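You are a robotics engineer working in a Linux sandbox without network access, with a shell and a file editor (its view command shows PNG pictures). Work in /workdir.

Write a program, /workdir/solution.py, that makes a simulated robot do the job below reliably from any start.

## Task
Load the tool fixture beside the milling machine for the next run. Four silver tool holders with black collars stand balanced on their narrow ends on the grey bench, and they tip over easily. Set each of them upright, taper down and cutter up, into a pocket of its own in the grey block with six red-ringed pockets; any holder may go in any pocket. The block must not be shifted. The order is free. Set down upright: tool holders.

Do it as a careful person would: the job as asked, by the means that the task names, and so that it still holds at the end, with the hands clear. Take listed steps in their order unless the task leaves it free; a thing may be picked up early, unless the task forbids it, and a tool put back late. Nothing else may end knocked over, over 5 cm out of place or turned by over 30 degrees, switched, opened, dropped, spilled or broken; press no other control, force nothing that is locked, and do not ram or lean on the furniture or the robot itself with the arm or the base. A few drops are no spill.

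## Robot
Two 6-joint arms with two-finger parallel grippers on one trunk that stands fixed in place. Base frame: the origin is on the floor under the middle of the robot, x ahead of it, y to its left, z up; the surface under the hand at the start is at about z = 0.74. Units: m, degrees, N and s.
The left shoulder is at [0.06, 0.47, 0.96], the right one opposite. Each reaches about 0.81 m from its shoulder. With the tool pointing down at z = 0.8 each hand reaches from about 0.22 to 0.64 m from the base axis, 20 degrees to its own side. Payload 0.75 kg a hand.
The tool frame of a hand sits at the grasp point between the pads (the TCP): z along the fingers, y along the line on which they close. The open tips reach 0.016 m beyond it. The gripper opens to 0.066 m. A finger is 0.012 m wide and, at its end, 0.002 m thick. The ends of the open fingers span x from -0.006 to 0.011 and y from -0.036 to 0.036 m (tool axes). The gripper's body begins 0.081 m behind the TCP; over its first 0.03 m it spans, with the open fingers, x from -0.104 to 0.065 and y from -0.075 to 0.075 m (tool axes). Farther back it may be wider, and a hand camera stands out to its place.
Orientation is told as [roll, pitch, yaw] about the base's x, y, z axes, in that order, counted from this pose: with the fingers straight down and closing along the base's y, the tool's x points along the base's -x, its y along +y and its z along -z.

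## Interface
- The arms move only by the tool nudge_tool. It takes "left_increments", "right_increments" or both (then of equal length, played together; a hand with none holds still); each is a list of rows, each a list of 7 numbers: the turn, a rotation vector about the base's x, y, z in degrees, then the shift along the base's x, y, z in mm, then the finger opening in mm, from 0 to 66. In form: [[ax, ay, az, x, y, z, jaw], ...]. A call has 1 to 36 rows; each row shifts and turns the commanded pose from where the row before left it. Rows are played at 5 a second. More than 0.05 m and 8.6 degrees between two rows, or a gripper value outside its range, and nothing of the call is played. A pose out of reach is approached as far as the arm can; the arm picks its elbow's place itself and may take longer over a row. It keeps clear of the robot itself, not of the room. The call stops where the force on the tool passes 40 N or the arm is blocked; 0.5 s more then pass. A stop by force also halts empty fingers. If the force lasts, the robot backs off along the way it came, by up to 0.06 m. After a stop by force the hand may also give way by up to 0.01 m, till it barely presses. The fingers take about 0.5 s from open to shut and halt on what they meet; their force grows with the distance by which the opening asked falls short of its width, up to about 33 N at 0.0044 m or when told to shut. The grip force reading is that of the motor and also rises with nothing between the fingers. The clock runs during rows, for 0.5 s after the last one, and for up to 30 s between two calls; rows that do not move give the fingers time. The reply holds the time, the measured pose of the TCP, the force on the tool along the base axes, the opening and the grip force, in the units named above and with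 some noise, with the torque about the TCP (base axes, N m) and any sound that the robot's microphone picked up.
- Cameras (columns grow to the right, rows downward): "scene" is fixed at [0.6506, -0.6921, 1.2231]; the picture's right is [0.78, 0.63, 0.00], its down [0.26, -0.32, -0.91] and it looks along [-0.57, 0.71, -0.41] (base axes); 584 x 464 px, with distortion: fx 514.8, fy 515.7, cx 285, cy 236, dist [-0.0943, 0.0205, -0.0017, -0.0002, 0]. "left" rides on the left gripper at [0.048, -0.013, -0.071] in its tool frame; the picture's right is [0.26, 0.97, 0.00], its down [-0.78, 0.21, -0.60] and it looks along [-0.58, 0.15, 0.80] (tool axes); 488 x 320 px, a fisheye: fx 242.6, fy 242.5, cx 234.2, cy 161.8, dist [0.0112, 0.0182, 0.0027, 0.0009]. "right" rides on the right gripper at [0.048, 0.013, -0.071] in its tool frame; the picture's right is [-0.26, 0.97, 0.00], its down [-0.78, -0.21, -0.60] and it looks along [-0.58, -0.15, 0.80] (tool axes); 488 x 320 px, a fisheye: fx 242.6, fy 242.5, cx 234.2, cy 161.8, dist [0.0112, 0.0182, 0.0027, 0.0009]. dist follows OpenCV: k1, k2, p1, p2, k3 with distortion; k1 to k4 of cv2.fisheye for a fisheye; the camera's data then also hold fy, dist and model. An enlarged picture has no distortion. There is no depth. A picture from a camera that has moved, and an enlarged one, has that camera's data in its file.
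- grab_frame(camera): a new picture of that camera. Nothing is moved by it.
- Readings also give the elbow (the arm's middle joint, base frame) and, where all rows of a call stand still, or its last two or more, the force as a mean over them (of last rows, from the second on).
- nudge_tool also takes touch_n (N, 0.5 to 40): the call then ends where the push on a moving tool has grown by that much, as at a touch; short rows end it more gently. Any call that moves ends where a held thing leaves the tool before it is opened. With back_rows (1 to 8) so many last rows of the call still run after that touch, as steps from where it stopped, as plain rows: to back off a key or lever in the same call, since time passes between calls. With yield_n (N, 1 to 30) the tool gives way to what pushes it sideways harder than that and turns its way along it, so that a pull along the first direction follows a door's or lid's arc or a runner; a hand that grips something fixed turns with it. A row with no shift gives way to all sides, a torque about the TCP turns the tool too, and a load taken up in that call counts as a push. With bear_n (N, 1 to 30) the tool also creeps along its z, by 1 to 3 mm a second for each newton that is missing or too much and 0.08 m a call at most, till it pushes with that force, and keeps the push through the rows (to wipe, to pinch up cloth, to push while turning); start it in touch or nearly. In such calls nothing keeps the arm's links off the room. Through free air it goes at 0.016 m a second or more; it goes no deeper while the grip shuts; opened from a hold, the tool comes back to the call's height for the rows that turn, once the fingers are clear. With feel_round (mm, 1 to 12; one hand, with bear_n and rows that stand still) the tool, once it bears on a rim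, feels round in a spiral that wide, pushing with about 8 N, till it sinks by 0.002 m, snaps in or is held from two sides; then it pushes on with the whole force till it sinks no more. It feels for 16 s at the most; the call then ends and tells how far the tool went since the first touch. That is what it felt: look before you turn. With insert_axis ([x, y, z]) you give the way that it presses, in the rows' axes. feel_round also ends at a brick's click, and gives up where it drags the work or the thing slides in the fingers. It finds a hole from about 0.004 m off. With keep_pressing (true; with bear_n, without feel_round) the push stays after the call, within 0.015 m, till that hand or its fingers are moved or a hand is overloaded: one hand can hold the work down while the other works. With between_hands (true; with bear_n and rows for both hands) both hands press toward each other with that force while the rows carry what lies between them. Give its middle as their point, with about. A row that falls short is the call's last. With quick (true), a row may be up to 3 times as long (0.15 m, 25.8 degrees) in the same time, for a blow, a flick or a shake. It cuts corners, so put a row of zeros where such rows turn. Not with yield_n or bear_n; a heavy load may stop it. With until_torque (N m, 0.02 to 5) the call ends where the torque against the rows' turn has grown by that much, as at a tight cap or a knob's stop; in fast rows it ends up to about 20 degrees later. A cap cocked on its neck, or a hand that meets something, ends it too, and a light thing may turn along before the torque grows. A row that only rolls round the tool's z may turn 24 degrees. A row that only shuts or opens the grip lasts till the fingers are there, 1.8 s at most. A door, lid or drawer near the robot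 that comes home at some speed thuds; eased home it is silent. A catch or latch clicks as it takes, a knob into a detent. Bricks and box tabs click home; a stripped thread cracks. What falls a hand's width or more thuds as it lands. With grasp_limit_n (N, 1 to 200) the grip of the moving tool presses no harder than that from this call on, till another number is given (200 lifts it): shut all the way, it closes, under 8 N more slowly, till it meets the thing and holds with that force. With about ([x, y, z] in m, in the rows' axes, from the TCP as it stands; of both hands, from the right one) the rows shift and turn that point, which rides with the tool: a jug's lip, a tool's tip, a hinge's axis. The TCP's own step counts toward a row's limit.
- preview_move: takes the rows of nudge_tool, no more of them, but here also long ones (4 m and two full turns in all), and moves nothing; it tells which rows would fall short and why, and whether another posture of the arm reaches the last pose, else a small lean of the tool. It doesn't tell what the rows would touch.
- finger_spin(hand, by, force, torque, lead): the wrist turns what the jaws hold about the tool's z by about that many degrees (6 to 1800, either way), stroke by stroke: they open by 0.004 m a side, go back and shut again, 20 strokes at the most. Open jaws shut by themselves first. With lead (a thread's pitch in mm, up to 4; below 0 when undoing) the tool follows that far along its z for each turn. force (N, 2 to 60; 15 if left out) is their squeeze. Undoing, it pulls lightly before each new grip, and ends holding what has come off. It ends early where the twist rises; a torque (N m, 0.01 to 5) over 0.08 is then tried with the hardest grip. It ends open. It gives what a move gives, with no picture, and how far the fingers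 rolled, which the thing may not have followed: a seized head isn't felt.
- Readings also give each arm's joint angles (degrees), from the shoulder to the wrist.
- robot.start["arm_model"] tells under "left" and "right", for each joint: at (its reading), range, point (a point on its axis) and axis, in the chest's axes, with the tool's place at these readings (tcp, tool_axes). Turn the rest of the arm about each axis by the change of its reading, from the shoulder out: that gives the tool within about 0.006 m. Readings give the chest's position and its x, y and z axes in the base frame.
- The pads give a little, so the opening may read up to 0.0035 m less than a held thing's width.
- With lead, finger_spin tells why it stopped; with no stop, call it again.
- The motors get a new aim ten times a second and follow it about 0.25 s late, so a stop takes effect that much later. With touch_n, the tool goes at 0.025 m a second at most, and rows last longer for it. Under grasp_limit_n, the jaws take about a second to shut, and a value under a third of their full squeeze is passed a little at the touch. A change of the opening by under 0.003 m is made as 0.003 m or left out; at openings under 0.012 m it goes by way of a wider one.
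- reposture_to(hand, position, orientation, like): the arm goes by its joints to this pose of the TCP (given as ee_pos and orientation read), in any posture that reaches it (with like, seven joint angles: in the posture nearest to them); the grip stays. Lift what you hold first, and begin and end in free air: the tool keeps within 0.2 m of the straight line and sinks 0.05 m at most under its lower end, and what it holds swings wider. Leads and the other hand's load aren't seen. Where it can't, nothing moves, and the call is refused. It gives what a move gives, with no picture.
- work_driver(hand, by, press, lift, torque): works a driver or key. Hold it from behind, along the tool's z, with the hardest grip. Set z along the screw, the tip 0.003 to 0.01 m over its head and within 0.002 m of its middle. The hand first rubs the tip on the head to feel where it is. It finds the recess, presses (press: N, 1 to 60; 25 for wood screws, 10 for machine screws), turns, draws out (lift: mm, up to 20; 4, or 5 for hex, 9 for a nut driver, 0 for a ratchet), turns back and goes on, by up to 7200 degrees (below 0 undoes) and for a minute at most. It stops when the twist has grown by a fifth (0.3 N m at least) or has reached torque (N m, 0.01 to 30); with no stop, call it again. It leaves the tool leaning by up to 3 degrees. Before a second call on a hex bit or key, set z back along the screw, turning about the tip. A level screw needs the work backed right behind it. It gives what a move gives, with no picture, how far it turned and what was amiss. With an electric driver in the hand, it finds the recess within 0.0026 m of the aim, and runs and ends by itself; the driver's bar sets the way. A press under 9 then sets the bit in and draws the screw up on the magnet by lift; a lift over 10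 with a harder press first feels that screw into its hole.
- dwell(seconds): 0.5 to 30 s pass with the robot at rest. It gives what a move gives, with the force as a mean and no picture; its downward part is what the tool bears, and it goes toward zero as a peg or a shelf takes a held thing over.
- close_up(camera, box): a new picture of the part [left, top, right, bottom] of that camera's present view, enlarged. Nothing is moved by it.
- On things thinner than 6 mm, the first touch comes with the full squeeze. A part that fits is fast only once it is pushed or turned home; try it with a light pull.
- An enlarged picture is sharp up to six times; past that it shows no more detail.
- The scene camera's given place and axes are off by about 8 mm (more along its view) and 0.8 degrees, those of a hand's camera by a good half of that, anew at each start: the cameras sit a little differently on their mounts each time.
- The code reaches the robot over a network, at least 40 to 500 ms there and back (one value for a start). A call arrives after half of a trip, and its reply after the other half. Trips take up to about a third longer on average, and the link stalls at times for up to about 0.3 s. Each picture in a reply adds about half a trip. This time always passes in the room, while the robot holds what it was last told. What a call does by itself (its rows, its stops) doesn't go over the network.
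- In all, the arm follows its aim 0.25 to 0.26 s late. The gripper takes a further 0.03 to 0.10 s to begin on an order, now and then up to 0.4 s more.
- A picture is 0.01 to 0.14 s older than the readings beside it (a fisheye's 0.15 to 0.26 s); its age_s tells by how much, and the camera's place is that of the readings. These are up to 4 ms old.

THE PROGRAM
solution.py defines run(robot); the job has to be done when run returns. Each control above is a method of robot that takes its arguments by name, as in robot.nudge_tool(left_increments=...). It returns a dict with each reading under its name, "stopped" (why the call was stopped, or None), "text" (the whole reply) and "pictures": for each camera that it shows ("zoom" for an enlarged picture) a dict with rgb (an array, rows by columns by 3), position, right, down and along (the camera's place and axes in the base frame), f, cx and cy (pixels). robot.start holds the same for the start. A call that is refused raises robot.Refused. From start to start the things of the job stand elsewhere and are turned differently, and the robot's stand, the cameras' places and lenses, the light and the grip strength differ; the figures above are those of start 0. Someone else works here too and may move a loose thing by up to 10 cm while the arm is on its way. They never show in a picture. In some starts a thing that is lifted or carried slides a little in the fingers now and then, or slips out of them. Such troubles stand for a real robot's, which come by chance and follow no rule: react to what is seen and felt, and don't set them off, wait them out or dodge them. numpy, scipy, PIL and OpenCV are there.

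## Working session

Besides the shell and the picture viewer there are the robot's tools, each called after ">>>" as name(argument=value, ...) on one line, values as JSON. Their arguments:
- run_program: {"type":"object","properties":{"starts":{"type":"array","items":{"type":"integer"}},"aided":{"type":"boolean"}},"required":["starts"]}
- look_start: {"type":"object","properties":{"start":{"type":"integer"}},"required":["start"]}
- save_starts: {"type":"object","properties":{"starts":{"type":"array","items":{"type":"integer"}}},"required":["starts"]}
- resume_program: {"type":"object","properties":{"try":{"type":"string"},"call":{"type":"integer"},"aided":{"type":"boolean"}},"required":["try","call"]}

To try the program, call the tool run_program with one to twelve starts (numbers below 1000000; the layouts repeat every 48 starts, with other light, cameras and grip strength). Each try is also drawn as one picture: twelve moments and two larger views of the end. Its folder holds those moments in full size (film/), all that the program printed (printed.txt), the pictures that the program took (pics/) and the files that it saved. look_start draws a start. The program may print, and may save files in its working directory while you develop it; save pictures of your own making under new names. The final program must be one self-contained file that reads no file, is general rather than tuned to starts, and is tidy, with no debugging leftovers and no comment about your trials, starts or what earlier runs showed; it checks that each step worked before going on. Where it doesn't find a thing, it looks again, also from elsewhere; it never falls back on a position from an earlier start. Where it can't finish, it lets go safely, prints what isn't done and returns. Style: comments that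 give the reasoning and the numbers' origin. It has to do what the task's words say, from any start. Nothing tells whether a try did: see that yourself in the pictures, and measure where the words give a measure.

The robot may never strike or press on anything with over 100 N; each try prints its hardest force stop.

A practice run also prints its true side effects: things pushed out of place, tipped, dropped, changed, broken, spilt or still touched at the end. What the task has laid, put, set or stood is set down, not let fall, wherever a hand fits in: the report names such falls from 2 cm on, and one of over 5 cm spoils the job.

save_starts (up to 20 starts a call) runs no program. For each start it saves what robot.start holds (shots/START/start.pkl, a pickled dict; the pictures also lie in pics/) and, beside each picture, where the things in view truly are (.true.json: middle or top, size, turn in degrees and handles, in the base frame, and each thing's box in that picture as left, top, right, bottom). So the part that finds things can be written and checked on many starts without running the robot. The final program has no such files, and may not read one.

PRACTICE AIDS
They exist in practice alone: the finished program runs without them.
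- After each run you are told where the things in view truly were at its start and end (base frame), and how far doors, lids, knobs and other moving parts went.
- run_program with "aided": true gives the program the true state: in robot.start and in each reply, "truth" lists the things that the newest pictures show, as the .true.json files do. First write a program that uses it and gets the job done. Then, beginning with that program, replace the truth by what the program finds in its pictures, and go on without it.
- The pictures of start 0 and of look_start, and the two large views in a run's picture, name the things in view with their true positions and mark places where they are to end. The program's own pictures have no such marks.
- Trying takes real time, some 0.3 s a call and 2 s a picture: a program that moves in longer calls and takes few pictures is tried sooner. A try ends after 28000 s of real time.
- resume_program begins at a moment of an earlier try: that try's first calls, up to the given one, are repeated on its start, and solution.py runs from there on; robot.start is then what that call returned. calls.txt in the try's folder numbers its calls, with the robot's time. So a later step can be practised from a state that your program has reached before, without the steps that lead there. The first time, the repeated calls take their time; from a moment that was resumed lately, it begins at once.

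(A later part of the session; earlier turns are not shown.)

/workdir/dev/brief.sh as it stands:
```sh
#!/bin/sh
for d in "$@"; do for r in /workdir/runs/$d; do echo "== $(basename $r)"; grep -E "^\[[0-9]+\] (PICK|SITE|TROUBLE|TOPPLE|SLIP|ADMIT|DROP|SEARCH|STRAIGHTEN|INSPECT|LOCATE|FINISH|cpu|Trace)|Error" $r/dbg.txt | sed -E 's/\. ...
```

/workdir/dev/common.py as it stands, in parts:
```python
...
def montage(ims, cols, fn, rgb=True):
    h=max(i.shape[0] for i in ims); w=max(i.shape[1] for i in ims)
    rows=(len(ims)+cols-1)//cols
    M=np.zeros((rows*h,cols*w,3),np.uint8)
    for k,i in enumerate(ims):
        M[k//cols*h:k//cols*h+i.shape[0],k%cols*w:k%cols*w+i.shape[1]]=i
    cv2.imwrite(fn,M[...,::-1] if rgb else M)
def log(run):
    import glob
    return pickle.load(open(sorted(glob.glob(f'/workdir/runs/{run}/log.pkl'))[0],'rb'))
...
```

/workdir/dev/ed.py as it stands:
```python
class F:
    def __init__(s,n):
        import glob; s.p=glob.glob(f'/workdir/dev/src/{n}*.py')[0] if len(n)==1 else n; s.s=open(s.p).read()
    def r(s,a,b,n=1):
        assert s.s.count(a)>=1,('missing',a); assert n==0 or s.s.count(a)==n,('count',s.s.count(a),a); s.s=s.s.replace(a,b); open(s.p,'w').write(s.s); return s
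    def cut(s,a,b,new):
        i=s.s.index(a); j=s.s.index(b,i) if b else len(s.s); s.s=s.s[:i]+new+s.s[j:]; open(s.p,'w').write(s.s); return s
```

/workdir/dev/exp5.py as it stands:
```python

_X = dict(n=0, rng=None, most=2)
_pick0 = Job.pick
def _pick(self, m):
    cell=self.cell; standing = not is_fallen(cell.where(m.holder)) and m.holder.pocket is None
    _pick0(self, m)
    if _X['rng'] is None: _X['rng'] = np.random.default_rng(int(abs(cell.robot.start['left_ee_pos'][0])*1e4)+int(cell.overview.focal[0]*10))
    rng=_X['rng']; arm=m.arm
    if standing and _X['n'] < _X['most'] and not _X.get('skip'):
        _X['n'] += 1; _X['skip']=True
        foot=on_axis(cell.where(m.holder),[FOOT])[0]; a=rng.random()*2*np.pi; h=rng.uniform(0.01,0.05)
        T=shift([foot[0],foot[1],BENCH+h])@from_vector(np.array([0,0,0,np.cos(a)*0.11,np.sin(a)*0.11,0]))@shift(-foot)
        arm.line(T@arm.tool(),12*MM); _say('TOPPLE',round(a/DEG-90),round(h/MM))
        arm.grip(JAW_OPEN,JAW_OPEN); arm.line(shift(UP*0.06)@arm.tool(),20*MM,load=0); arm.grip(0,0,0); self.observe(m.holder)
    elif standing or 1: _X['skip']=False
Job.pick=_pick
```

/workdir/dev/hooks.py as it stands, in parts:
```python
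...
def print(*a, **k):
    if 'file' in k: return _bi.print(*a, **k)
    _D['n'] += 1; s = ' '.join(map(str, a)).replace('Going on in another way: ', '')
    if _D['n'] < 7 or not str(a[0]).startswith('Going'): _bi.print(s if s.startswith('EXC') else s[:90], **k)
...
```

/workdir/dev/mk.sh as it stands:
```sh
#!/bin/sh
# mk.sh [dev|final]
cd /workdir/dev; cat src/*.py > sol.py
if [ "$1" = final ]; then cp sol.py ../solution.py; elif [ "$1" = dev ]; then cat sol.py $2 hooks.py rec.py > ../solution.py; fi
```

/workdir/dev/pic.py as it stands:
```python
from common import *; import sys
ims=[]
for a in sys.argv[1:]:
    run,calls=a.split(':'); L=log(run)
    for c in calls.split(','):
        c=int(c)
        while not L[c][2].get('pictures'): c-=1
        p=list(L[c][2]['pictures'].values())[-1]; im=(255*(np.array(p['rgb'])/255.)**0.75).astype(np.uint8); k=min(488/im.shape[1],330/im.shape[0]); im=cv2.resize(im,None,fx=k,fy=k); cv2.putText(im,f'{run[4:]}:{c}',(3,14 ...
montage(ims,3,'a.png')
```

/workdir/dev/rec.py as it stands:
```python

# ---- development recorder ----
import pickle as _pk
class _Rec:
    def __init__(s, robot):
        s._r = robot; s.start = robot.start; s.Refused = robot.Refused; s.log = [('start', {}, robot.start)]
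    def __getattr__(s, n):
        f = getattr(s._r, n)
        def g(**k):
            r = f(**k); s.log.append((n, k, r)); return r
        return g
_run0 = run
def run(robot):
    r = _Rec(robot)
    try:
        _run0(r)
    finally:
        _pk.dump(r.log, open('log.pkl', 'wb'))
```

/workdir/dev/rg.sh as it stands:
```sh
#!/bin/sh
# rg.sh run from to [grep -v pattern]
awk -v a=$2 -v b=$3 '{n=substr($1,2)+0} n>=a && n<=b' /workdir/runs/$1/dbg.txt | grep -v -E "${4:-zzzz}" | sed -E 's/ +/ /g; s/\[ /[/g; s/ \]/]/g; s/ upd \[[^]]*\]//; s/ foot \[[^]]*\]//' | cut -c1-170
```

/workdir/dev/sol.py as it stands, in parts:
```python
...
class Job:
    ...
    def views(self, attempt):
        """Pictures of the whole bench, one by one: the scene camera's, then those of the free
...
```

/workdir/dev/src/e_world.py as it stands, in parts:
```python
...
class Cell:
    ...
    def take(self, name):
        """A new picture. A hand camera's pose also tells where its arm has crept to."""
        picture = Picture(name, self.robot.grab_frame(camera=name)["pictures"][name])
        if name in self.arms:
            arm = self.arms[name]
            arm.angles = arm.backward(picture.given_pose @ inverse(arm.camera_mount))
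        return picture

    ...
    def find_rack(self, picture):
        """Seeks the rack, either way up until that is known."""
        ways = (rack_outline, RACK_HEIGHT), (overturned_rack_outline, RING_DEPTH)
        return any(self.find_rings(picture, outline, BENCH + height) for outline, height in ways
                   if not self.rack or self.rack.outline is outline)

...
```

```bash
cd /workdir/dev; ./brief.sh 020_start53 020_start48 020_start59; grep -h cpu ../runs/020*/dbg.txt | grep clock
```

```text
== 020_start53
[19] PICK h0 right [-29 0 0 ] open 66 at [226 -325 859] lean 0;[21] DROP [226 -325 859];[21] ADMIT [326 -321 858] lean 0;[21] TROUBLE a holder isn't where it was
[21] PICK h3 right [0 12 0] open 66 at [326 -321 858] lean 0;[36] SITE (array([347.4, -182.7, 862]), 3, 45) wanted
[54] PICK h1 left [-40 34 0 ] open 66 at [377 274 859 ] lean 0;[71] TOPPLE moved rack [-31 -33 0 ];[71] SITE (array([262.7, -71.9, 862]), 2, -39) OTHER;[75] LOCATE_RACK;[78] TROUBLE the rack isn't where it was;[81] SITE (array([289.5, -38 , 863 ]), 2, -96) OTHER;[82] TROUBLE the left arm was stopped: stopped in row 8 (left hand): the held thing left the tool; the commanded pose is now the m;[83] DROP [399 281 1117];[83] TROUBLE a holder has slipped out of the fingers;[85] SEARCH;[91] ADMIT [465 177 757] lean 98
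[91] PICK h1 left [40 24 0 ] open 66 at [246 177 858] lean 0;[106] SITE (array([358.8, -42.7, 863 ]), 5, -60) wanted
[126] PICK h0 left [0 12 0] open 66 at [367 136 858] lean 0;[143] SITE (array([286.6, -37 , 862]), 2, -46) wanted;[162] TOPPLE moved holder [-21 -22 0 ]
[162] PICK h3 left [-27 -10 0] open 52 at [442 155 757] lean 98;[164] DROP [442 155 757];[165] TROUBLE a holder isn't where it was;[166] SEARCH;[170] ADMIT [464 177 757] lean 98
[170] PICK h3 left [146 -34 0 ] open 66 at [464 177 757] lean 98;[189] SITE False wanted
[203] PICK h3 left [114 -34 0 ] open 52 at [399 322 763 ] lean 90;[225] SITE (array([400., 220., 859]), None, 4) OTHER
[245] PICK h0 right [-30 12 0] open 52 at [287 -36 863] lean 0;[261] SITE (array([278.3, -176.7, 863 ]), 0, 23) wanted
[282] PICK h3 left [40 24 0 ] open 66 at [402 220 858] lean 0;[299] SITE (array([287.8, -37.1, 862]), 2, -16) wanted;[317] INSPECT;[320] FINISH;[321] cpu 116 clock 588.9;
== 020_start48
[19] PICK h1 right [0 24 0] open 66 at [253 85 859 ] lean 0;[21] DROP [253 85 859 ];[21] ADMIT [217 98 858] lean 0;[21] TROUBLE a holder isn't where it was
[21] PICK h3 right [-40 24 0 ] open 66 at [217 98 858] lean 0;[36] SITE (array([386.7, -109 , 863]), 4, 68) wanted
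[54] PICK h0 right [0 12 0] open 66 at [268 -371 859] lean 0;[69] TOPPLE moved rack [59 -16 0 ];[69] SITE (array([404.1, -212.1, 863]), 0, 37) OTHER;[76] LOCATE_RACK;[79] TROUBLE the rack isn't where it was;[82] SITE (array([335.6, -193.2, 863]), 0, 65) OTHER
[100] PICK h2 left [-40 24 0 ] open 66 at [346 210 858] lean 0;[117] SITE (array([370.4, -41 , 863]), 5, -59) wanted
[135] PICK h1 left [10 24 0] open 66 at [419 99 859] lean 0;[149] SITE (array([303.3, -58.1, 863]), 2, -25) wanted;[167] INSPECT;[170] FINISH;[171] cpu 57 clock 323.5;
== 020_start59
[19] PICK h2 left [40 24 0 ] open 66 at [444 190 859 ] lean 0;[22] DROP [504 267 858];[22] ADMIT [451 278 858] lean 0;[35] SITE (array([335 , -55.5, 863]), 4, -62) wanted
[53] PICK h0 right [0 12 0] open 66 at [431 -372 859] lean 0;[69] SITE (array([268.1, -129.8, 863]), 0, 59) wanted
[89] PICK h1 left [0 12 0] open 66 at [282 209 858] lean 0;[105] TOPPLE moved rack [-81 -24 0 ];[105] SITE (array([247.9, -9.8, 863]), 5, -79) OTHER;[109] LOCATE_RACK;[112] TROUBLE the rack isn't where it was;[115] SITE (array([260.9, 11.9, 862]), 2, -36) OTHER
[135] PICK h3 left [-30 24 0 ] open 66 at [451 279 858] lean 0;[151] SITE (array([331.9, 13.1, 863]), 5, -129) wanted;[170] INSPECT;[173] FINISH;[174] cpu 48 clock 340.7;
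[171] cpu 57 clock 323.5
[179] cpu 58 clock 342.9
[321] cpu 116 clock 588.9
[178] cpu 58 clock 345.3
[173] cpu 58 clock 351.9
[174] cpu 48 clock 340.7
[179] cpu 54 clock 311.6
[179] cpu 58 clock 304.3
```

```bash
cd /workdir/dev; ./rg.sh 020_start53 64 92; ./rg.sh 020_start53 170 226 'see . rack|see sz rack'; python pic.py 020_start53:70,80,85,91,183,201
```

```text
[64] move l to [382.2 277.4 853.5] miss [0.7 -1.2 0.3] 0.6deg F [-9. 2.1 3.5] w 66.0 el 120 t 132.0
[65] move l to [382.2 277.4 853.5] miss [0.5 -0.3 -0.1] 0.8deg F [-1.1 -1. -7.2] w 66.0 el 120 t 133.0
[66] grip l 0 -> 31.5 N 32.9
[68] see l h1 True 138/0.93/0.88 sur 0.8 err [0.1 8. -0.3] tilt 0/0.6 z 0.74 nut [-4.3 0.1 -3.1] ax [-34.4 0.2]
[68] see sz h1 True 191/0.87/0.75 sur 1.5 err [-0.3 7.6 -0.4] tilt 0/0.6 z 0.74 nut [-4.5 -0.2 -2.8] ax [-34.4 0.1]
[69] move l to [382.5 277.6 940.2] miss [-2.6 0.7 -1.2] 0.7deg F [0.6 0.7 -15.8] w 31.2 el 114 t 142.1
[71] see l h1 True 138/0.93/0.93 sur 1.1 err [-0.8 8.4 0.7] tilt 1/1.2 z 0.823 nut [-4. -0.1 -2.5] ax [-34.4 0.]
[71] see sz h1 True 169/0.91/0.85 sur 1.0 err [-1.6 8.1 -0.3] tilt 1/1.3 z 0.823 nut [-4. -0.1 -2.4] ax [-34.4 -0.]
[71] TOPPLE moved rack [-31.7 -33.7 0.]
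[71] SITE (array([262.7, -71.9, 862.8]), 2, -39) OTHER
[72] move l to [261.2 -70.6 940.8] miss [-0.8 0.3 1.8] 0.2deg F [-2.9 15.9 -3.1] w 31.2 el 68 t 149.4
[74] see l h1 True 138/0.94/0.89 sur 0.5 err [3.7 5.6 -0.7] tilt 1/0.2 z 0.828 nut [-3.8 0. -2.3] ax [-34.4 0.]
[74] see sz h1 True 181/0.96/0.93 sur 1.1 err [3.6 4.8 -0.3] tilt 1/0.3 z 0.828 nut [-3.8 -0.1 -2.4] ax [-34.2 -0.]
[74] see l rack False 99/0.12/0.52 sur 1.1 err [-29.1 -31.3 -0.2] tilt 0/0.0 z 0.74
[74] see sz rack False 182/0.10/0.36 sur 1.2 err [-29.1 -31.3 -0.2] tilt 0/0.0 z 0.74
[75] see sz rack False 193/0.17/0.33 sur 1.2 err [-29.1 -31.3 -0.2] tilt 0/0.0 z 0.74
[75] LOCATE_RACK cpu 36
[76] move l to [412. 426. 1135.] miss [2.9 -1. -0.5] 0.6deg F [-12.1 1. -16.1] w 31.2 el 93 t 157.3
[78] see sz rack True 198/0.92/1.00 sur 1.1 err [3.7 4.8 -0.] tilt 0/0.0 z 0.74
[78] TROUBLE the rack isn't where it was
[79] grip l 0 -> 31.2 N 32.3
[81] see l h1 True 138/0.92/0.91 sur 0.4 err [-2.7 8.7 -1.] tilt 1/0.3 z 1.02 nut [-3.6 -0. -2.5] ax [-34.2 -0.1]
[81] see sz h1 True 169/0.96/0.77 sur 1.3 err [-2.3 8.9 -0.6] tilt 1/0.5 z 1.02 nut [-3.7 0. -2.7] ax [-34. -0.1]
[81] SITE (array([289.5, -38. , 863.]), 2, -96) OTHER
[82] TROUBLE the left arm was stopped: stopped in row 8 (left hand): the held thing left the tool; the commanded pose is now the measured one
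[82] move l to [289.6 -36.4 940.7] miss [108.9 318.4 172.3] 59.1deg F [-0.5 0.8 -2.1] w 0.0 el 93 t 162.7
[83] grip l 0 -> 0.0 N 22.9
[83] DROP [399.7 281.1 1117.4]
[83] TROUBLE a holder has slipped out of the fingers
[84] grip l 52 -> 52.0 N 0.1
[85] grip l 66 -> 66.0 N 0.0
[85] SEARCH cpu 37
[86] move l to [300. 440. 1100.] miss [-0.4 -0.3 -0.5] 0.4deg F [12. -3.5 5.9] w 66.0 el 94 t 169.9
[87] see s rack True 196/0.92/0.99 sur 0.6 err [3.4 4.8 -0.] tilt 0/0.0 z 0.74
[87] see s h0 True 201/0.81/0.70 sur 1.5 err [1.1 6.9 -0.2] tilt 0/0.0 z 0.74
[87] see s h1 True 171/0.79/0.69 sur 1.1 err [0.1 5.9 -0.2] tilt 0/0.0 z 0.74
[87] see s h2 True 199/0.78/0.60 sur 0.8 err [4. 4.6 -0.] tilt 0/0.3 z 0.744
[88] move l to [335.3 337.1 1001.] miss [-0. 0.5 -0.7] 0.5deg F [2.2 0. 7.5] w 66.0 el 101 t 175.0
[89] see l h1 True 173/0.92/0.86 sur 2.4 err [-0.6 5.5 -0.2] tilt 0/0.0 z 0.74
[90] move l to [348.8 189. 1001.] miss [-2.3 0.6 0.9] 0.7deg F [-11.3 12.7 -6.9] w 66.0 el 80 t 181.1
[91] see l h0 True 143/0.83/0.70 sur 0.8 err [0.7 6.7 -0.3] tilt 0/0.0 z 0.74
[91] see l h3 True 172/0.80/0.79 sur 1.4 err [-0.2 8. -0.3] tilt 98/97.7 z 0.72
[91] ADMIT [465.6 177.4 757.6] lean 98
[91] PICK h1 left swing/tilt/roll [40.1 24. 0.] open 66 at [246.5 177.5 858.7] lean 0
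[92] move l to [182.3 210. 966.2] miss [-0.6 -5.6 3.1] 1.3deg F [3.5 -10.1 3.3] w 66.0 el 120 t 197.7
[170] see l h3 True 172/0.81/0.80 sur 1.5 err [-1.7 8.3 -0.8] tilt 98/97.5 z 0.72
[170] ADMIT [464.2 177.7 757.2] lean 98
[170] PICK h3 left swing/tilt/roll [146.4 -34. 0.] open 66 at [464.2 177.7 757.2] lean 98
[172] move l to [447. 125.6 978.8] miss [1.7 1.3 0.4] 0.7deg F [-21.1 16.9 -7.9] w 66.0 el 43 t 334.0
[173] see l h3 True 187/0.76/0.75 sur 1.1 err [-0.8 8.4 -2.] tilt 98/97.8 z 0.72
[174] move l to [435. 248. 809.2] miss [3.5 -0.1 1.2] 0.3deg F [-8.7 2.1 5.9] w 66.0 el 108 t 340.2
[175] see l h3 True 162/0.85/0.86 sur 1.0 err [-0.5 8.4 -1.2] tilt 98/98.0 z 0.72
[176] move l to [435.3 247.9 809.8] miss [3.3 -1. 1.2] 0.4deg F [12.6 -3.6 -8.1] w 66.0 el 108 t 341.9
[177] move l to [443. 230. 780.8] miss [1.2 -1.9 0.1] 0.5deg F [-12.4 6.1 6.2] w 66.0 el 106 t 343.9
[178] see l h3 True 160/0.88/0.86 sur 0.9 err [-0.4 8.4 -0.6] tilt 98/98.1 z 0.72
[179] move l to [443.1 230. 781.3] miss [-0.3 -0.4 -1.3] 0.2deg F [11.7 -4.2 -10.7] w 66.0 el 106 t 345.5
[180] move l to [448.6 217.1 760.6] miss [0.7 0.3 -0.5] 0.3deg F [-10.6 5.1 7.4] w 66.0 el 103 t 347.7
[181] see l h3 True 158/0.90/0.90 sur 0.6 err [-0.3 8.5 -0.8] tilt 98/98.1 z 0.72
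[182] move l to [448.6 217.2 760.3] miss [0.1 0.8 -0.3] 0.2deg F [11.6 -4.2 -11.5] w 66.0 el 103 t 349.3
[183] grip l 0 -> 44.7 N 32.0
[185] see l h3 True 153/0.92/0.94 sur 3.3 err [-0.1 8.4 -1.2] tilt 93/93.2 z 0.727 nut [33.8 0.2 23.9] ax [52.9 0.3]
[185] see sz h3 True 145/0.89/0.56 sur 1.9 err [-0.8 8. -1.1] tilt 93/93.3 z 0.727 nut [33.9 0.7 23.9] ax [52.8 0.2]
[187] move l to [449.4 217.5 945.9] miss [-3. -0.1 -1.2] 0.6deg F [0.3 -0.5 -14.8] w 39.0 el 97 t 363.6
[189] see l h3 None 141/0.27/0.46 sur 1.8 err [2.4 3.5 19.3] tilt 90/93.2 z 0.895 nut [33.9 0.7 23.9] ax [52.8 0.2]
[189] see sz h3 False 131/0.23/0.30 sur 1.3 err [2.4 3.5 19.3] tilt 90/93.2 z 0.895 nut [33.9 0.7 23.9] ax [52.8 0.2]
[189] see l h3 True 146/0.96/0.97 sur 2.9 err [0.1 8.8 0.1] tilt 90/90.0 z 0.895 nut [19.6 -0.6 34.9] ax [56. -1.7]
[189] see sz h3 True 143/0.87/0.46 sur 1.8 err [-0.3 8.1 -0.2] tilt 90/89.9 z 0.895 nut [19.9 -0.2 35.2] ax [56.1 -1.8]
[189] see l rack True 106/0.73/1.00 sur 2.2 err [1.4 5.9 -0.2] tilt 0/0.1 z 0.74
[189] SITE False wanted
[189] LAY_DOWN cpu 90
[190] move l to [448.2 218.2 963.2] miss [-1.4 -1.6 0.4] 0.4deg F [-0.6 -0.4 -15.] w 39.0 el 95 t 367.4
[192] see l h3 True 146/0.95/0.96 sur 1.2 err [-0.7 8.8 -0.1] tilt 90/90.1 z 0.914 nut [19.6 -0.4 35.1] ax [56.1 -1.8]
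[192] see sz h3 None 141/0.42/0.40 sur 2.3 err [-0.7 8.8 -0.1] tilt 90/90.1 z 0.914 nut [19.6 -0.4 35.1] ax [56.1 -1.8]
[192] see l rack True 110/0.75/1.00 sur 1.4 err [1.4 5.9 -0.2] tilt 0/0.1 z 0.74
[194] move l to [399.2 286.1 931.2] miss [-0.9 -2. 1.6] 0.8deg F [0.5 -0.4 0.8] w 38.7 el 79 t 379.8
[196] see l h3 True 157/0.94/0.96 sur 1.1 err [-2.2 7.7 -1.3] tilt 90/89.9 z 0.883 nut [19.4 -0.6 35.2] ax [56.5 -1.8]
[196] see sz h3 True 120/0.91/0.40 sur 0.7 err [-2.3 7.6 -1.2] tilt 90/89.8 z 0.883 nut [19.4 -0.6 35.] ax [56.6 -1.8]
[197] move l to [399.2 286.1 811.2] miss [2.1 0.3 0.1] 0.6deg F [-0.4 -1.6 2.4] w 38.5 el 85 t 383.8
[198] move l to [399.2 286.1 781.2] miss [-0.1 -1.7 -0.] 0.3deg F [-11.7 11.4 2.3] w 38.5 el 84 t 386.4
[199] move l to [399.2 286.1 781.2] miss [-0.2 -1. -1.1] 0.2deg F [13.7 -12.8 -10.4] w 38.5 el 85 t 387.4
[200] grip l 52 -> 51.5 N 0.1
[201] move l to [398.7 252.9 832.4] miss [0.6 0.9 1.8] 0.5deg F [-2.1 3.4 -8.6] w 51.5 el 78 t 392.6
[202] move l to [399.2 253.9 944.9] miss [-0.7 -0.3 0.7] 0.6deg F [-2.3 1.8 -9.7] w 51.5 el 72 t 395.1
[203] grip l 66 -> 65.5 N 0.1
[203] PICK h3 left swing/tilt/roll [114.2 -34. 0.] open 52 at [399.4 322. 763.] lean 90
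[205] move l to [384.3 269.2 984.5] miss [-0.3 0. -1.3] 0.6deg F [-2.8 -0.4 -8.9] w 65.5 el 86 t 408.0
[206] see l h3 True 164/0.88/0.89 sur 0.4 err [-3.5 7.1 -2.2] tilt 90/90.2 z 0.731
[207] grip l 52 -> 51.5 N 0.1
[208] move l to [398. 357.7 808.5] miss [-0.4 1.5 -2.3] 0.5deg F [-11.3 -0.4 5.4] w 51.5 el 112 t 414.2
[209] see l h3 True 128/0.84/0.63 sur 1.6 err [-2.3 6.9 -1.7] tilt 90/90.6 z 0.731
[210] move l to [399.6 338. 779.7] miss [1.8 0.2 0.6] 0.2deg F [-12.8 1.9 6.8] w 51.5 el 112 t 416.6
[211] see l h3 True 137/0.90/0.74 sur 1.0 err [-2.1 7. -1.4] tilt 90/90.5 z 0.731
[212] move l to [400. 338.1 780.1] miss [5. -0.2 2.] 0.9deg F [14.4 0.4 -9.2] w 51.5 el 111 t 417.9
[213] move l to [400. 338.1 780.1] miss [0.7 -0.1 -0.1] 0.4deg F [1.2 -0.2 3.7] w 51.5 el 112 t 419.2
[214] move l to [400.2 324.1 759.3] miss [1. -1.9 -0.4] 0.4deg F [-10.9 2.8 7.5] w 51.5 el 111 t 421.2
[215] see l h3 True 132/0.89/0.92 sur 0.4 err [-2.1 7.1 -1.2] tilt 90/90.5 z 0.731
[216] move l to [400.1 324.1 759.5] miss [1.7 0.6 -0.2] 0.2deg F [8.9 -1.8 -10.1] w 51.5 el 111 t 422.5
[217] move l to [400.1 324.1 759.5] miss [0.8 -0.7 1.2] 0.1deg F [13.2 0.1 -10.5] w 51.5 el 111 t 423.6
[218] move l to [400.1 324.1 759.5] miss [-0.2 -0.4 0.7] 0.2deg F [4.9 -1.3 3.4] w 51.5 el 111 t 424.8
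[219] grip l 0 -> 31.0 N 33.2
[221] see l h3 True 112/0.93/0.90 sur 0.9 err [-1.8 7.2 -1.4] tilt 90/90.3 z 0.731 nut [1.8 0.2 -0.6] ax [-56.6 -0.2]
[221] see sz h3 True 145/0.85/0.71 sur 1.1 err [-2.2 7. -1.5] tilt 90/90.1 z 0.731 nut [2. 0.5 -0.5] ax [-56.4 -0.1]
[223] move l to [400.9 324.4 943.5] miss [-3.8 1.4 -2.7] 0.8deg F [-0.9 -0.9 -14.6] w 31.0 el 105 t 439.4
[225] see l h3 None 115/0.30/0.75 sur 1.8 err [-1.2 6.6 11.5] tilt 65/89.8 z 0.867 nut [2. 0.5 -0.5] ax [-56.4 -0.1]
[225] see sz h3 False 144/0.21/0.53 sur 1.2 err [-1.2 6.6 11.5] tilt 65/89.8 z 0.867 nut [2. 0.5 -0.5] ax [-56.4 -0.1]
[225] see l h3 None 117/0.50/0.87 sur 1.9 err [-1.1 6.6 11.5] tilt 65/89.8 z 0.867 nut [2. 0.5 -0.5] ax [-56.4 0.]
[225] see sz h3 True 152/0.94/0.71 sur 3.2 err [-1.3 7.6 -0.9] tilt 65/64.8 z 0.867 nut [6.3 0.5 -2.1] ax [-31.4 -0.]
[225] SITE (array([400., 220., 859.]), None, 4) OTHER
[226] move l to [406.4 219.9 946.5] miss [-2. -0.6 -1.2] 0.3deg F [11. -11.8 -5.] w 31.0 el 101 t 446.6
```

View /workdir/dev/a.png

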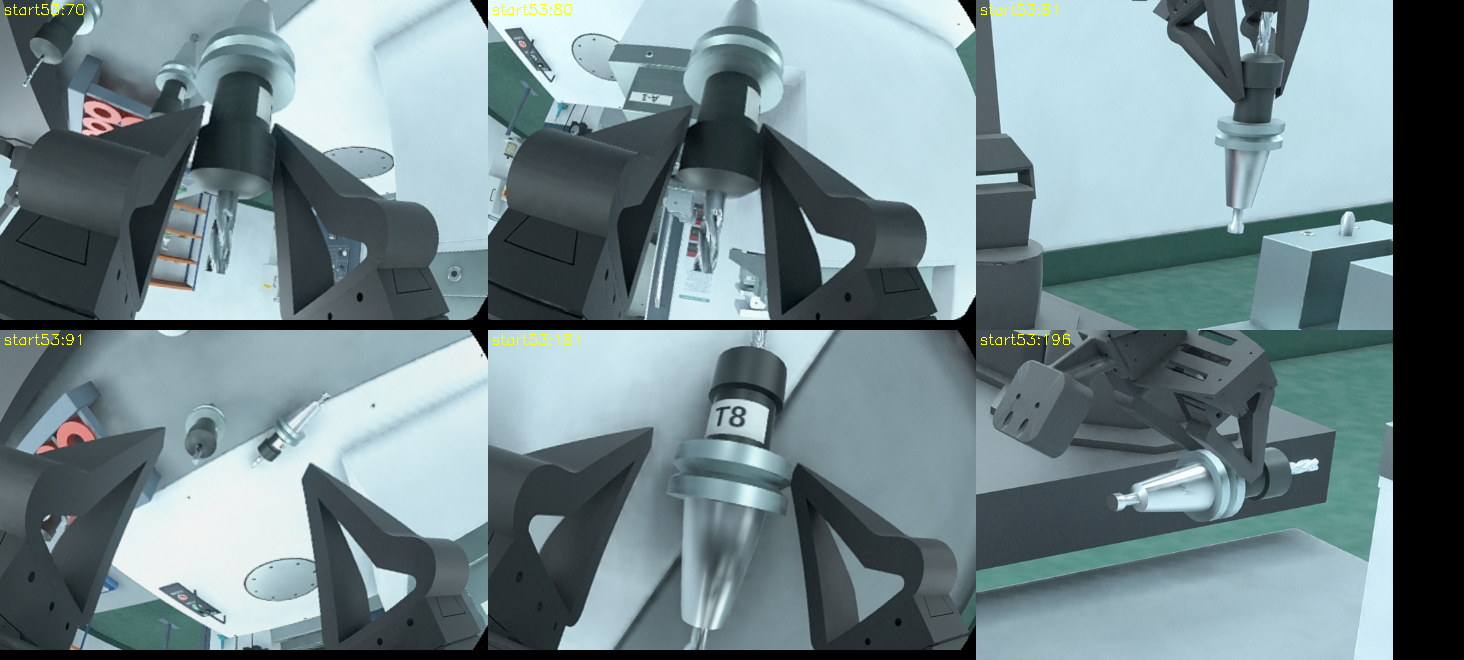

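```bash
cd /workdir/dev; python - <<'E'
from common import *
L=log('020_start53')
print(L[82][2]['text'][:700])
print(np.array(L[82][1]['left_increments'])[:10].round(1))
for c in (70,80,81):
    T=L[c][2].get('truth'); T=[x for v in T.values() for x in (v['things'] if isinstance(v,dict) else v)] if isinstance(T,dict) else T
    print(c,[(x['name'],x.get('centre'),x.get('size')) for x in T if 'tool holder' not in x['name']])
ims=[np.array(list(L[c][2]['pictures'].values())[-1]['rgb']) for c in (77,89)]
montage(ims,2,'a.png')
E
```

```text
clock: 162.7
left_ee_pos: [0.3951, 0.274, 1.1191]
left_orientation: [-4.5, -37.6, -33.3]
left_wrist_force: [-0.5, 0.8, -2.1]
left_wrist_torque: [-0.05, -0.06, 0.04]
left_gripper_width: 0.0
left_grasp_force: 23.0
left_joint angles: [25.6, -17.1, 0.0, 104.7, 11.0, 56.0, -12.4]
left_elbow: [0.0319, 0.483, 1.264]
right_ee_pos: [0.2909, -0.4457, 1.1059]
right_orientation: [-0.9, 1.7, 7.5]
right_wrist_force: [0.4, 1.8, 0.5]
right_wrist_torque: [-0.12, 0.02, -0.05]
right_gripper_width: 0.066
right_grasp_force: 0.1
right_joint angles: [6.8, -22.2, 0.0, 103.5, -1.0, 100.5, -0.9]
right_elbow: [0.0019, -0.477, 1.2601]
left joints allow a turn about the tool's z of: [160.0, -180.0]
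chest position: [-0.0
[[  0.1   0.5  -1.8  -1.3  -8.7  -7.3   0. ]
 [  0.   -0.   -2.8  -1.8 -13.8  -2.6   0. ]
 [  0.   -0.1  -4.2  -2.8 -20.7  -3.8   0. ]
 [  0.   -0.1  -4.2  -2.7 -20.7  -3.7   0. ]
 [  0.   -0.1  -4.2  -2.7 -20.7  -3.7   0. ]
 [ -0.3  -1.   -4.2  -0.4 -21.6   3.6   0. ]
 [  0.   -0.1  -4.2  -2.6 -20.8  -3.6   0. ]
 [  0.   -0.1  -4.   -4.8 -20.2  -4.1   0. ]
 [  0.4   0.7  -3.9  -9.  -18.4 -10.9   0. ]
 [ -0.4  -0.8  -3.9  -5.  -20.7   1.6   0. ]]
70 [('fixture pallet', [0.32, -0.68, 0.774], [0.114, 0.134, 0.069]), ('aluminium blank', [0.55, -0.453, 0.758], [0.1, 0.125, 0.028]), ('aluminium blank', [0.55, -0.565, 0.758], [0.1, 0.125, 0.028]), ('parts tray', [0.55, -0.51, 0.751], [0.25, 0.16, 0.022])]
80 [('fixture pallet', [0.594, 0.589, 1.309], [0.114, 0.134, 0.069]), ('aluminium blank', [0.594, 0.589, 1.351], [0.1, 0.125, 0.028]), ('fixture pallet', [0.822, 0.356, 1.093], [0.114, 0.134, 0.069]), ('fixture pallet', [0.32, -0.68, 0.774], [0.114, 0.134, 0.069]), ('aluminium blank', [0.55, -0.453, 0.758], [0.1, 0.125, 0.028]), ('aluminium blank', [0.55, -0.565, 0.758], [0.1, 0.125, 0.028]), ('parts tray', [0.55, -0.51, 0.751], [0.25, 0.16, 0.022])]
81 [('fixture pallet', [0.594, 0.589, 1.309], [0.114, 0.134, 0.069]), ('aluminium blank', [0.594, 0.589, 1.351], [0.1, 0.125, 0.028]), ('fixture pallet', [0.822, 0.356, 1.093], [0.114, 0.134, 0.069]), ('fixture pallet', [0.32, -0.68, 0.774], [0.114, 0.134, 0.069]), ('aluminium blank', [0.55, -0.453, 0.758], [0.1, 0.125, 0.028]), ('aluminium blank', [0.55, -0.565, 0.758], [0.1, 0.125, 0.028]), ('parts tray', [0.55, -0.51, 0.751], [0.25, 0.16, 0.022])]
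```

View /workdir/dev/a.png

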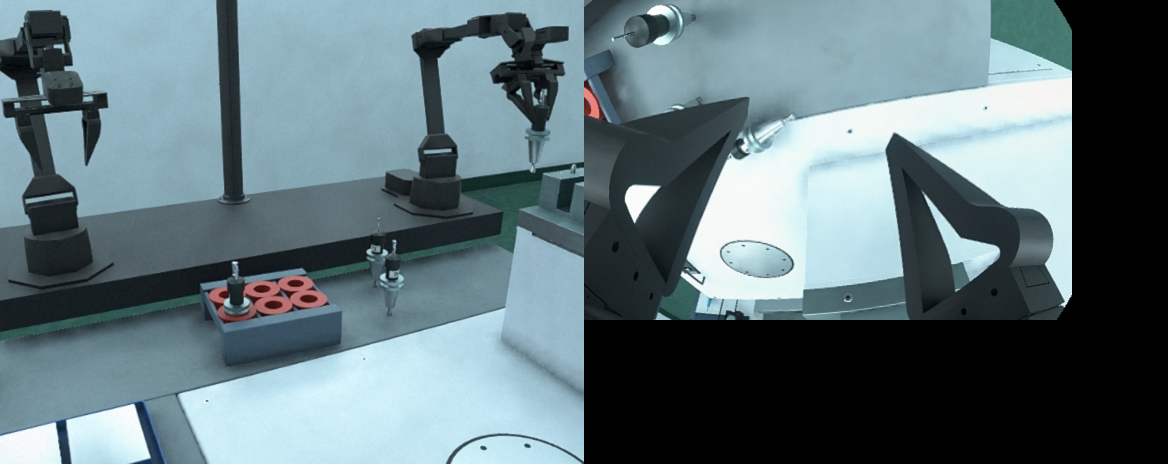

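```bash
cd /workdir/dev; cat > e3.py <<'E'
from ed import F
F('g').r('''        if not any(cell.find_rack(picture) for picture in self.views(self.setbacks)):
''','''        # One that has only been moved is mostly in view, with no need to carry a holder aside.
        pictures = itertools.chain([cell.take("scene")] if cell.rack else [], self.views(self.setbacks))
        if not any(cell.find_rack(picture) for picture in pictures):
''')
E
python e3.py; sed -i 's/if standing and _X\[.n.\] < _X\[.most.\]/if cell.rack.outline is rack_outline and standing and _X["n"] < _X["most"]/' exp5.py; ./mk.sh dev exp5.py
```

```text
(no output)
```

>>> run_program(starts=[9,57,61,63,65,66,69,70], aided=true)

```text
start 9: the program ran to its end; ended at 287 s after 158 calls; force stops 0; side effects: none; picture: runs/021_start9/film.png
truly, at the start (base frame, m): tool holder middle [0.394, 0.06, 0.821], turned -180.0 degrees; tool holder rack middle [0.408, -0.203, 0.775], turned 95.0 degrees; tool holder middle [0.288, -0.435, 0.821], turned -20.0 degrees; tool holder middle [0.281, 0.0, 0.821], turned -58.0 degrees; tool holder middle [0.267, 0.135, 0.821], turned 47.0 degrees; aluminium blank middle [0.55, -0.553, 0.758], turned -91.0 degrees
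truly, at the end (base frame, m): tool holder middle [0.482, -0.232, 0.821], turned -168.0 degrees; tool holder rack middle [0.408, -0.203, 0.775], turned 95.0 degrees; tool holder middle [0.341, -0.243, 0.821], turned 10.0 degrees; tool holder middle [0.476, -0.163, 0.821], turned -86.0 degrees; tool holder middle [0.406, -0.168, 0.821], turned -28.0 degrees; aluminium blank middle [0.55, -0.553, 0.758], turned -91.0 degrees
truly, parts that move: vice jaw slides from 0 (shut) to 8 (open) mm: 0 at the start, 0 to 0 on the way, 0 at the end; rack clear button slides from 0 (shut) to 3 (open) mm: -0 at the start, -0 to -0 on the way, -0 at the end; rack count button slides from 0 (shut) to 3 (open) mm: -0 at the start, -0 to -0 on the way, -0 at the end; vice screw turns from 0 (shut) to -720 (open) degrees: -0 at the start, -0 to -0 on the way, -0 at the end
All holders sit upright in their pockets.

start 57: the program ran to its end; ended at 342 s after 163 calls; force stops 0; side effects: none; picture: runs/021_start57/film.png
truly, at the start (base frame, m): tool holder middle [0.394, 0.06, 0.821], turned -180.0 degrees; tool holder rack middle [0.408, -0.203, 0.775], turned 95.0 degrees; tool holder middle [0.288, -0.435, 0.821], turned -20.0 degrees; tool holder middle [0.281, 0.0, 0.821], turned -57.0 degrees; tool holder middle [0.267, 0.135, 0.821], turned 47.0 degrees; aluminium blank middle [0.55, -0.553, 0.758], turned -90.0 degrees; parts tray middle [0.55, -0.61, 0.751], turned -90.0 degrees
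truly, at the end (base frame, m): tool holder middle [0.481, -0.232, 0.821], turned -168.0 degrees; tool holder rack middle [0.408, -0.203, 0.775], turned 95.0 degrees; tool holder middle [0.342, -0.243, 0.821], turned 10.0 degrees; tool holder middle [0.476, -0.162, 0.821], turned -86.0 degrees; tool holder middle [0.405, -0.169, 0.821], turned -23.0 degrees; aluminium blank middle [0.55, -0.553, 0.758], turned -90.0 degrees
truly, parts that move: vice jaw slides from 0 (shut) to 8 (open) mm: 0 at the start, 0 to 0 on the way, 0 at the end; rack clear button slides from 0 (shut) to 3 (open) mm: -0 at the start, -0 to -0 on the way, -0 at the end; rack count button slides from 0 (shut) to 3 (open) mm: -0 at the start, -0 to -0 on the way, -0 at the end; vice screw turns from 0 (shut) to -720 (open) degrees: -0 at the start, -0 to -0 on the way, -0 at the end
All holders sit upright in their pockets.

start 61: the program ran to its end; ended at 1419 s after 361 calls; force stops 0; side effects: holder tipped; holder on the floor; holder was dropped, not set down; picture: runs/021_start61/film.png
truly, at the start (base frame, m): tool holder middle [0.467, 0.104, 0.821], turned 130.0 degrees; tool holder rack middle [0.366, -0.16, 0.775], turned -29.0 degrees; tool holder middle [0.37, -0.402, 0.821], turned 158.0 degrees; tool holder middle [0.386, 0.047, 0.821], turned 178.0 degrees; tool holder middle [0.312, 0.187, 0.821], turned 45.0 degrees
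truly, at the end (base frame, m): tool holder middle [0.37, -0.082, 0.825], turned 82.0 degrees; tool holder rack middle [0.366, -0.16, 0.775], turned -29.0 degrees; tool holder middle [0.396, -0.177, 0.825], turned -178.0 degrees; tool holder middle [0.301, -0.204, 0.825], turned -152.0 degrees
truly, parts that move: vice jaw slides from 0 (shut) to 8 (open) mm: 0 at the start, 0 to 0 on the way, 0 at the end; vice screw turns from 0 (shut) to -720 (open) degrees: -0 at the start, -0 to -0 on the way, -0 at the end; rack clear button slides from 0 (shut) to 3 (open) mm: -0 at the start, -0 to -0 on the way, -0 at the end
a holder has slipped out of the fingers.
a holder has slipped out of the fingers.
the right arm was stopped: stopped in row 6 (right hand): the held thing left the tool; th
a holder has slipped out of the fingers.
Not done: 1 of the 4 holders aren't in a pocket.

start 63: the program ran to its end; ended at 666 s after 304 calls; force stops 0; side effects: none; picture: runs/021_start63/film.png
truly, at the start (base frame, m): tool holder middle [0.462, 0.111, 0.821], turned 120.0 degrees; tool holder rack middle [0.401, -0.138, 0.775], turned 175.0 degrees; tool holder middle [0.324, -0.323, 0.821], turned -139.0 degrees; tool holder middle [0.235, 0.17, 0.821], turned 30.0 degrees; tool holder middle [0.452, 0.234, 0.821], turned -139.0 degrees
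truly, at the end (base frame, m): tool holder middle [0.372, -0.066, 0.825], turned -132.0 degrees; tool holder rack middle [0.401, -0.138, 0.775], turned 175.0 degrees; tool holder middle [0.43, -0.21, 0.825], turned -143.0 degrees; tool holder middle [0.361, -0.205, 0.825], turned -41.0 degrees; tool holder middle [0.441, -0.071, 0.825], turned -7.0 degrees; vice jaw middle [0.404, -0.73, 0.806], slid to 0.0 (shut 0.0, open 0.008); vice screw middle [0.427, -0.73, 0.789], turned to -0.0 degrees (shut 0.0, open -720.0); fixture pallet middle [0.37, -0.73, 0.774], turned -90.0 degrees
truly, parts that move: vice screw turns from 0 (shut) to -720 (open) degrees: -0 at the start, -0 to -0 on the way, -0 at the end; rack clear button slides from 0 (shut) to 3 (open) mm: -0 at the start, -0 to -0 on the way, -0 at the end; vice jaw slides from 0 (shut) to 8 (open) mm: 0 at the start, 0 to 0 on the way, 0 at the end
a holder has slipped out of the fingers.
a holder has slipped out of the fingers.
All holders sit upright in their pockets.

start 65: the program ran to its end; ended at 594 s after 305 calls; force stops 0; side effects: none; picture: runs/021_start65/film.png
truly, at the start (base frame, m): tool holder middle [0.432, 0.094, 0.821], turned -173.0 degrees; tool holder rack middle [0.383, -0.149, 0.775], turned -7.0 degrees; tool holder middle [0.41, -0.342, 0.821], turned 38.0 degrees; tool holder middle [0.307, 0.094, 0.821], turned -78.0 degrees; tool holder middle [0.378, 0.233, 0.821], turned 144.0 degrees
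truly, at the end (base frame, m): tool holder middle [0.358, -0.075, 0.825], turned 50.0 degrees; tool holder rack middle [0.383, -0.15, 0.775], turned -8.0 degrees; tool holder middle [0.408, -0.223, 0.825], turned 132.0 degrees; tool holder middle [0.349, -0.145, 0.825], turned -146.0 degrees; tool holder middle [0.427, -0.085, 0.825], turned 81.0 degrees; vice jaw middle [0.454, -0.73, 0.806], slid to 0.0 (shut 0.0, open 0.008)
truly, parts that move: vice jaw slides from 0 (shut) to 8 (open) mm: 0 at the start, 0 to 0 on the way, 0 at the end; vice screw turns from 0 (shut) to -720 (open) degrees: -0 at the start, -0 to -0 on the way, -0 at the end; rack clear button slides from 0 (shut) to 3 (open) mm: -0 at the start, -0 to -0 on the way, -0 at the end; rack count button slides from 0 (shut) to 3 (open) mm: -0 at the start, -0 to -0 on the way, -0 at the end
a holder has slipped out of the fingers.
a holder has slipped out of the fingers.
All holders sit upright in their pockets.

start 66: the program ran to its end; ended at 1225 s after 361 calls; force stops 0; side effects: holder tipped; holder on the floor; picture: runs/021_start66/film.png
truly, at the start (base frame, m): tool holder middle [0.402, 0.248, 0.821], turned 169.0 degrees; tool holder rack middle [0.307, -0.102, 0.775], turned 15.0 degrees; tool holder middle [0.395, -0.417, 0.821], turned -31.0 degrees; tool holder middle [0.26, 0.09, 0.821], turned 126.0 degrees; tool holder middle [0.224, 0.19, 0.821], turned 19.0 degrees
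truly, at the end (base frame, m): tool holder middle [0.323, -0.026, 0.825], turned -40.0 degrees; tool holder rack middle [0.308, -0.102, 0.775], turned 15.0 degrees; tool holder middle [0.36, -0.161, 0.825], turned 6.0 degrees; tool holder middle [0.256, -0.044, 0.825], turned 97.0 degrees; vice jaw middle [0.354, -0.68, 0.806], slid to 0.0 (shut 0.0, open 0.008); vice screw middle [0.377, -0.68, 0.789], turned to -0.0 degrees (shut 0.0, open -720.0); fixture pallet middle [0.32, -0.68, 0.774], turned -90.0 degrees; aluminium blank middle [0.55, -0.453, 0.758], turned -91.0 degrees; aluminium blank middle [0.55, -0.565, 0.758], turned -89.0 degrees; parts tray middle [0.55, -0.51, 0.751], turned -90.0 degrees
truly, parts that move: vice jaw slides from 0 (shut) to 8 (open) mm: 0 at the start, 0 to 0 on the way, 0 at the end; vice screw turns from 0 (shut) to -720 (open) degrees: -0 at the start, -633 to -0 on the way, -0 at the end; rack clear button slides from 0 (shut) to 3 (open) mm: -0 at the start, -0 to -0 on the way, -0 at the end; vice screw turns from 0 (shut) to -720 (open) degrees: -0 at the start, -0 to -0 on the way, -0 at the end; vice screw turns from 0 (shut) to -720 (open) degrees: -633 at the start, -633 to -633 on the way, -633 at the end
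a holder has slipped out of the fingers.
a holder has slipped out of the fingers.
Not done: 1 of the 4 holders aren't in a pocket.

start 69: the program ran to its end; ended at 1204 s after 366 calls; force stops 0; side effects: holder tipped; holder was dropped, not set down; picture: runs/021_start69/film.png
truly, at the start (base frame, m): tool holder middle [0.382, 0.207, 0.821], turned 14.0 degrees; tool holder rack middle [0.345, -0.11, 0.775], turned -8.0 degrees; tool holder middle [0.408, -0.308, 0.821], turned 85.0 degrees; tool holder middle [0.285, 0.088, 0.821], turned 39.0 degrees; tool holder middle [0.47, 0.221, 0.821], turned 81.0 degrees
truly, at the end (base frame, m): tool holder middle [0.3, -0.174, 0.825], turned 27.0 degrees; tool holder rack middle [0.345, -0.11, 0.775], turned -8.0 degrees; tool holder middle [0.644, -0.235, 0.763], turned 41.0 degrees; tool holder middle [0.37, -0.184, 0.825], turned -16.0 degrees; tool holder middle [0.32, -0.036, 0.825], turned 69.0 degrees; vice jaw middle [0.454, -0.68, 0.806], slid to 0.0 (shut 0.0, open 0.008); fixture pallet middle [0.42, -0.68, 0.774], turned -90.0 degrees; vice screw middle [0.477, -0.68, 0.789], turned to -0.0 degrees (shut 0.0, open -720.0)
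truly, parts that move: vice jaw slides from 0 (shut) to 8 (open) mm: 0 at the start, 0 to 0 on the way, 0 at the end; vice screw turns from 0 (shut) to -720 (open) degrees: -0 at the start, -0 to -0 on the way, -0 at the end
a holder has slipped out of the fingers.
a holder has slipped out of the fingers.
Not done: 1 of the 4 holders aren't in a pocket.

start 70: the program ran to its end; ended at 1575 s after 385 calls; force stops 0; side effects: holder tipped; holder tipped; holder was dropped, not set down; picture: runs/021_start70/film.png
truly, at the start (base frame, m): tool holder middle [0.38, 0.162, 0.821], turned -161.0 degrees; tool holder rack middle [0.44, -0.015, 0.775], turned -4.0 degrees; tool holder middle [0.42, -0.29, 0.821], turned -17.0 degrees; tool holder middle [0.281, 0.012, 0.821], turned -161.0 degrees; tool holder middle [0.451, 0.199, 0.821], turned -73.0 degrees
truly, at the end (base frame, m): tool holder middle [0.514, 0.159, 0.763], turned 179.0 degrees; tool holder rack middle [0.44, -0.015, 0.775], turned -4.0 degrees; tool holder middle [0.4, -0.082, 0.825], turned 6.0 degrees; tool holder middle [0.039, 0.195, 0.068], turned 45.0 degrees; tool holder middle [0.411, 0.057, 0.825], turned -14.0 degrees; vice jaw middle [0.454, -0.73, 0.806], slid to 0.0 (shut 0.0, open 0.008)
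truly, parts that move: vice jaw slides from 0 (shut) to 8 (open) mm: 0 at the start, 0 to 0 on the way, 0 at the end; vice screw turns from 0 (shut) to -720 (open) degrees: -0 at the start, -0 to -0 on the way, -0 at the end
a holder has slipped out of the fingers.
a holder has slipped out of the fingers.
a holder isn't where it was.
a holder isn't where it was.
a holder isn't where it was.
a holder isn't where it was.
Not done: 2 of the 4 holders aren't in a pocket.
```

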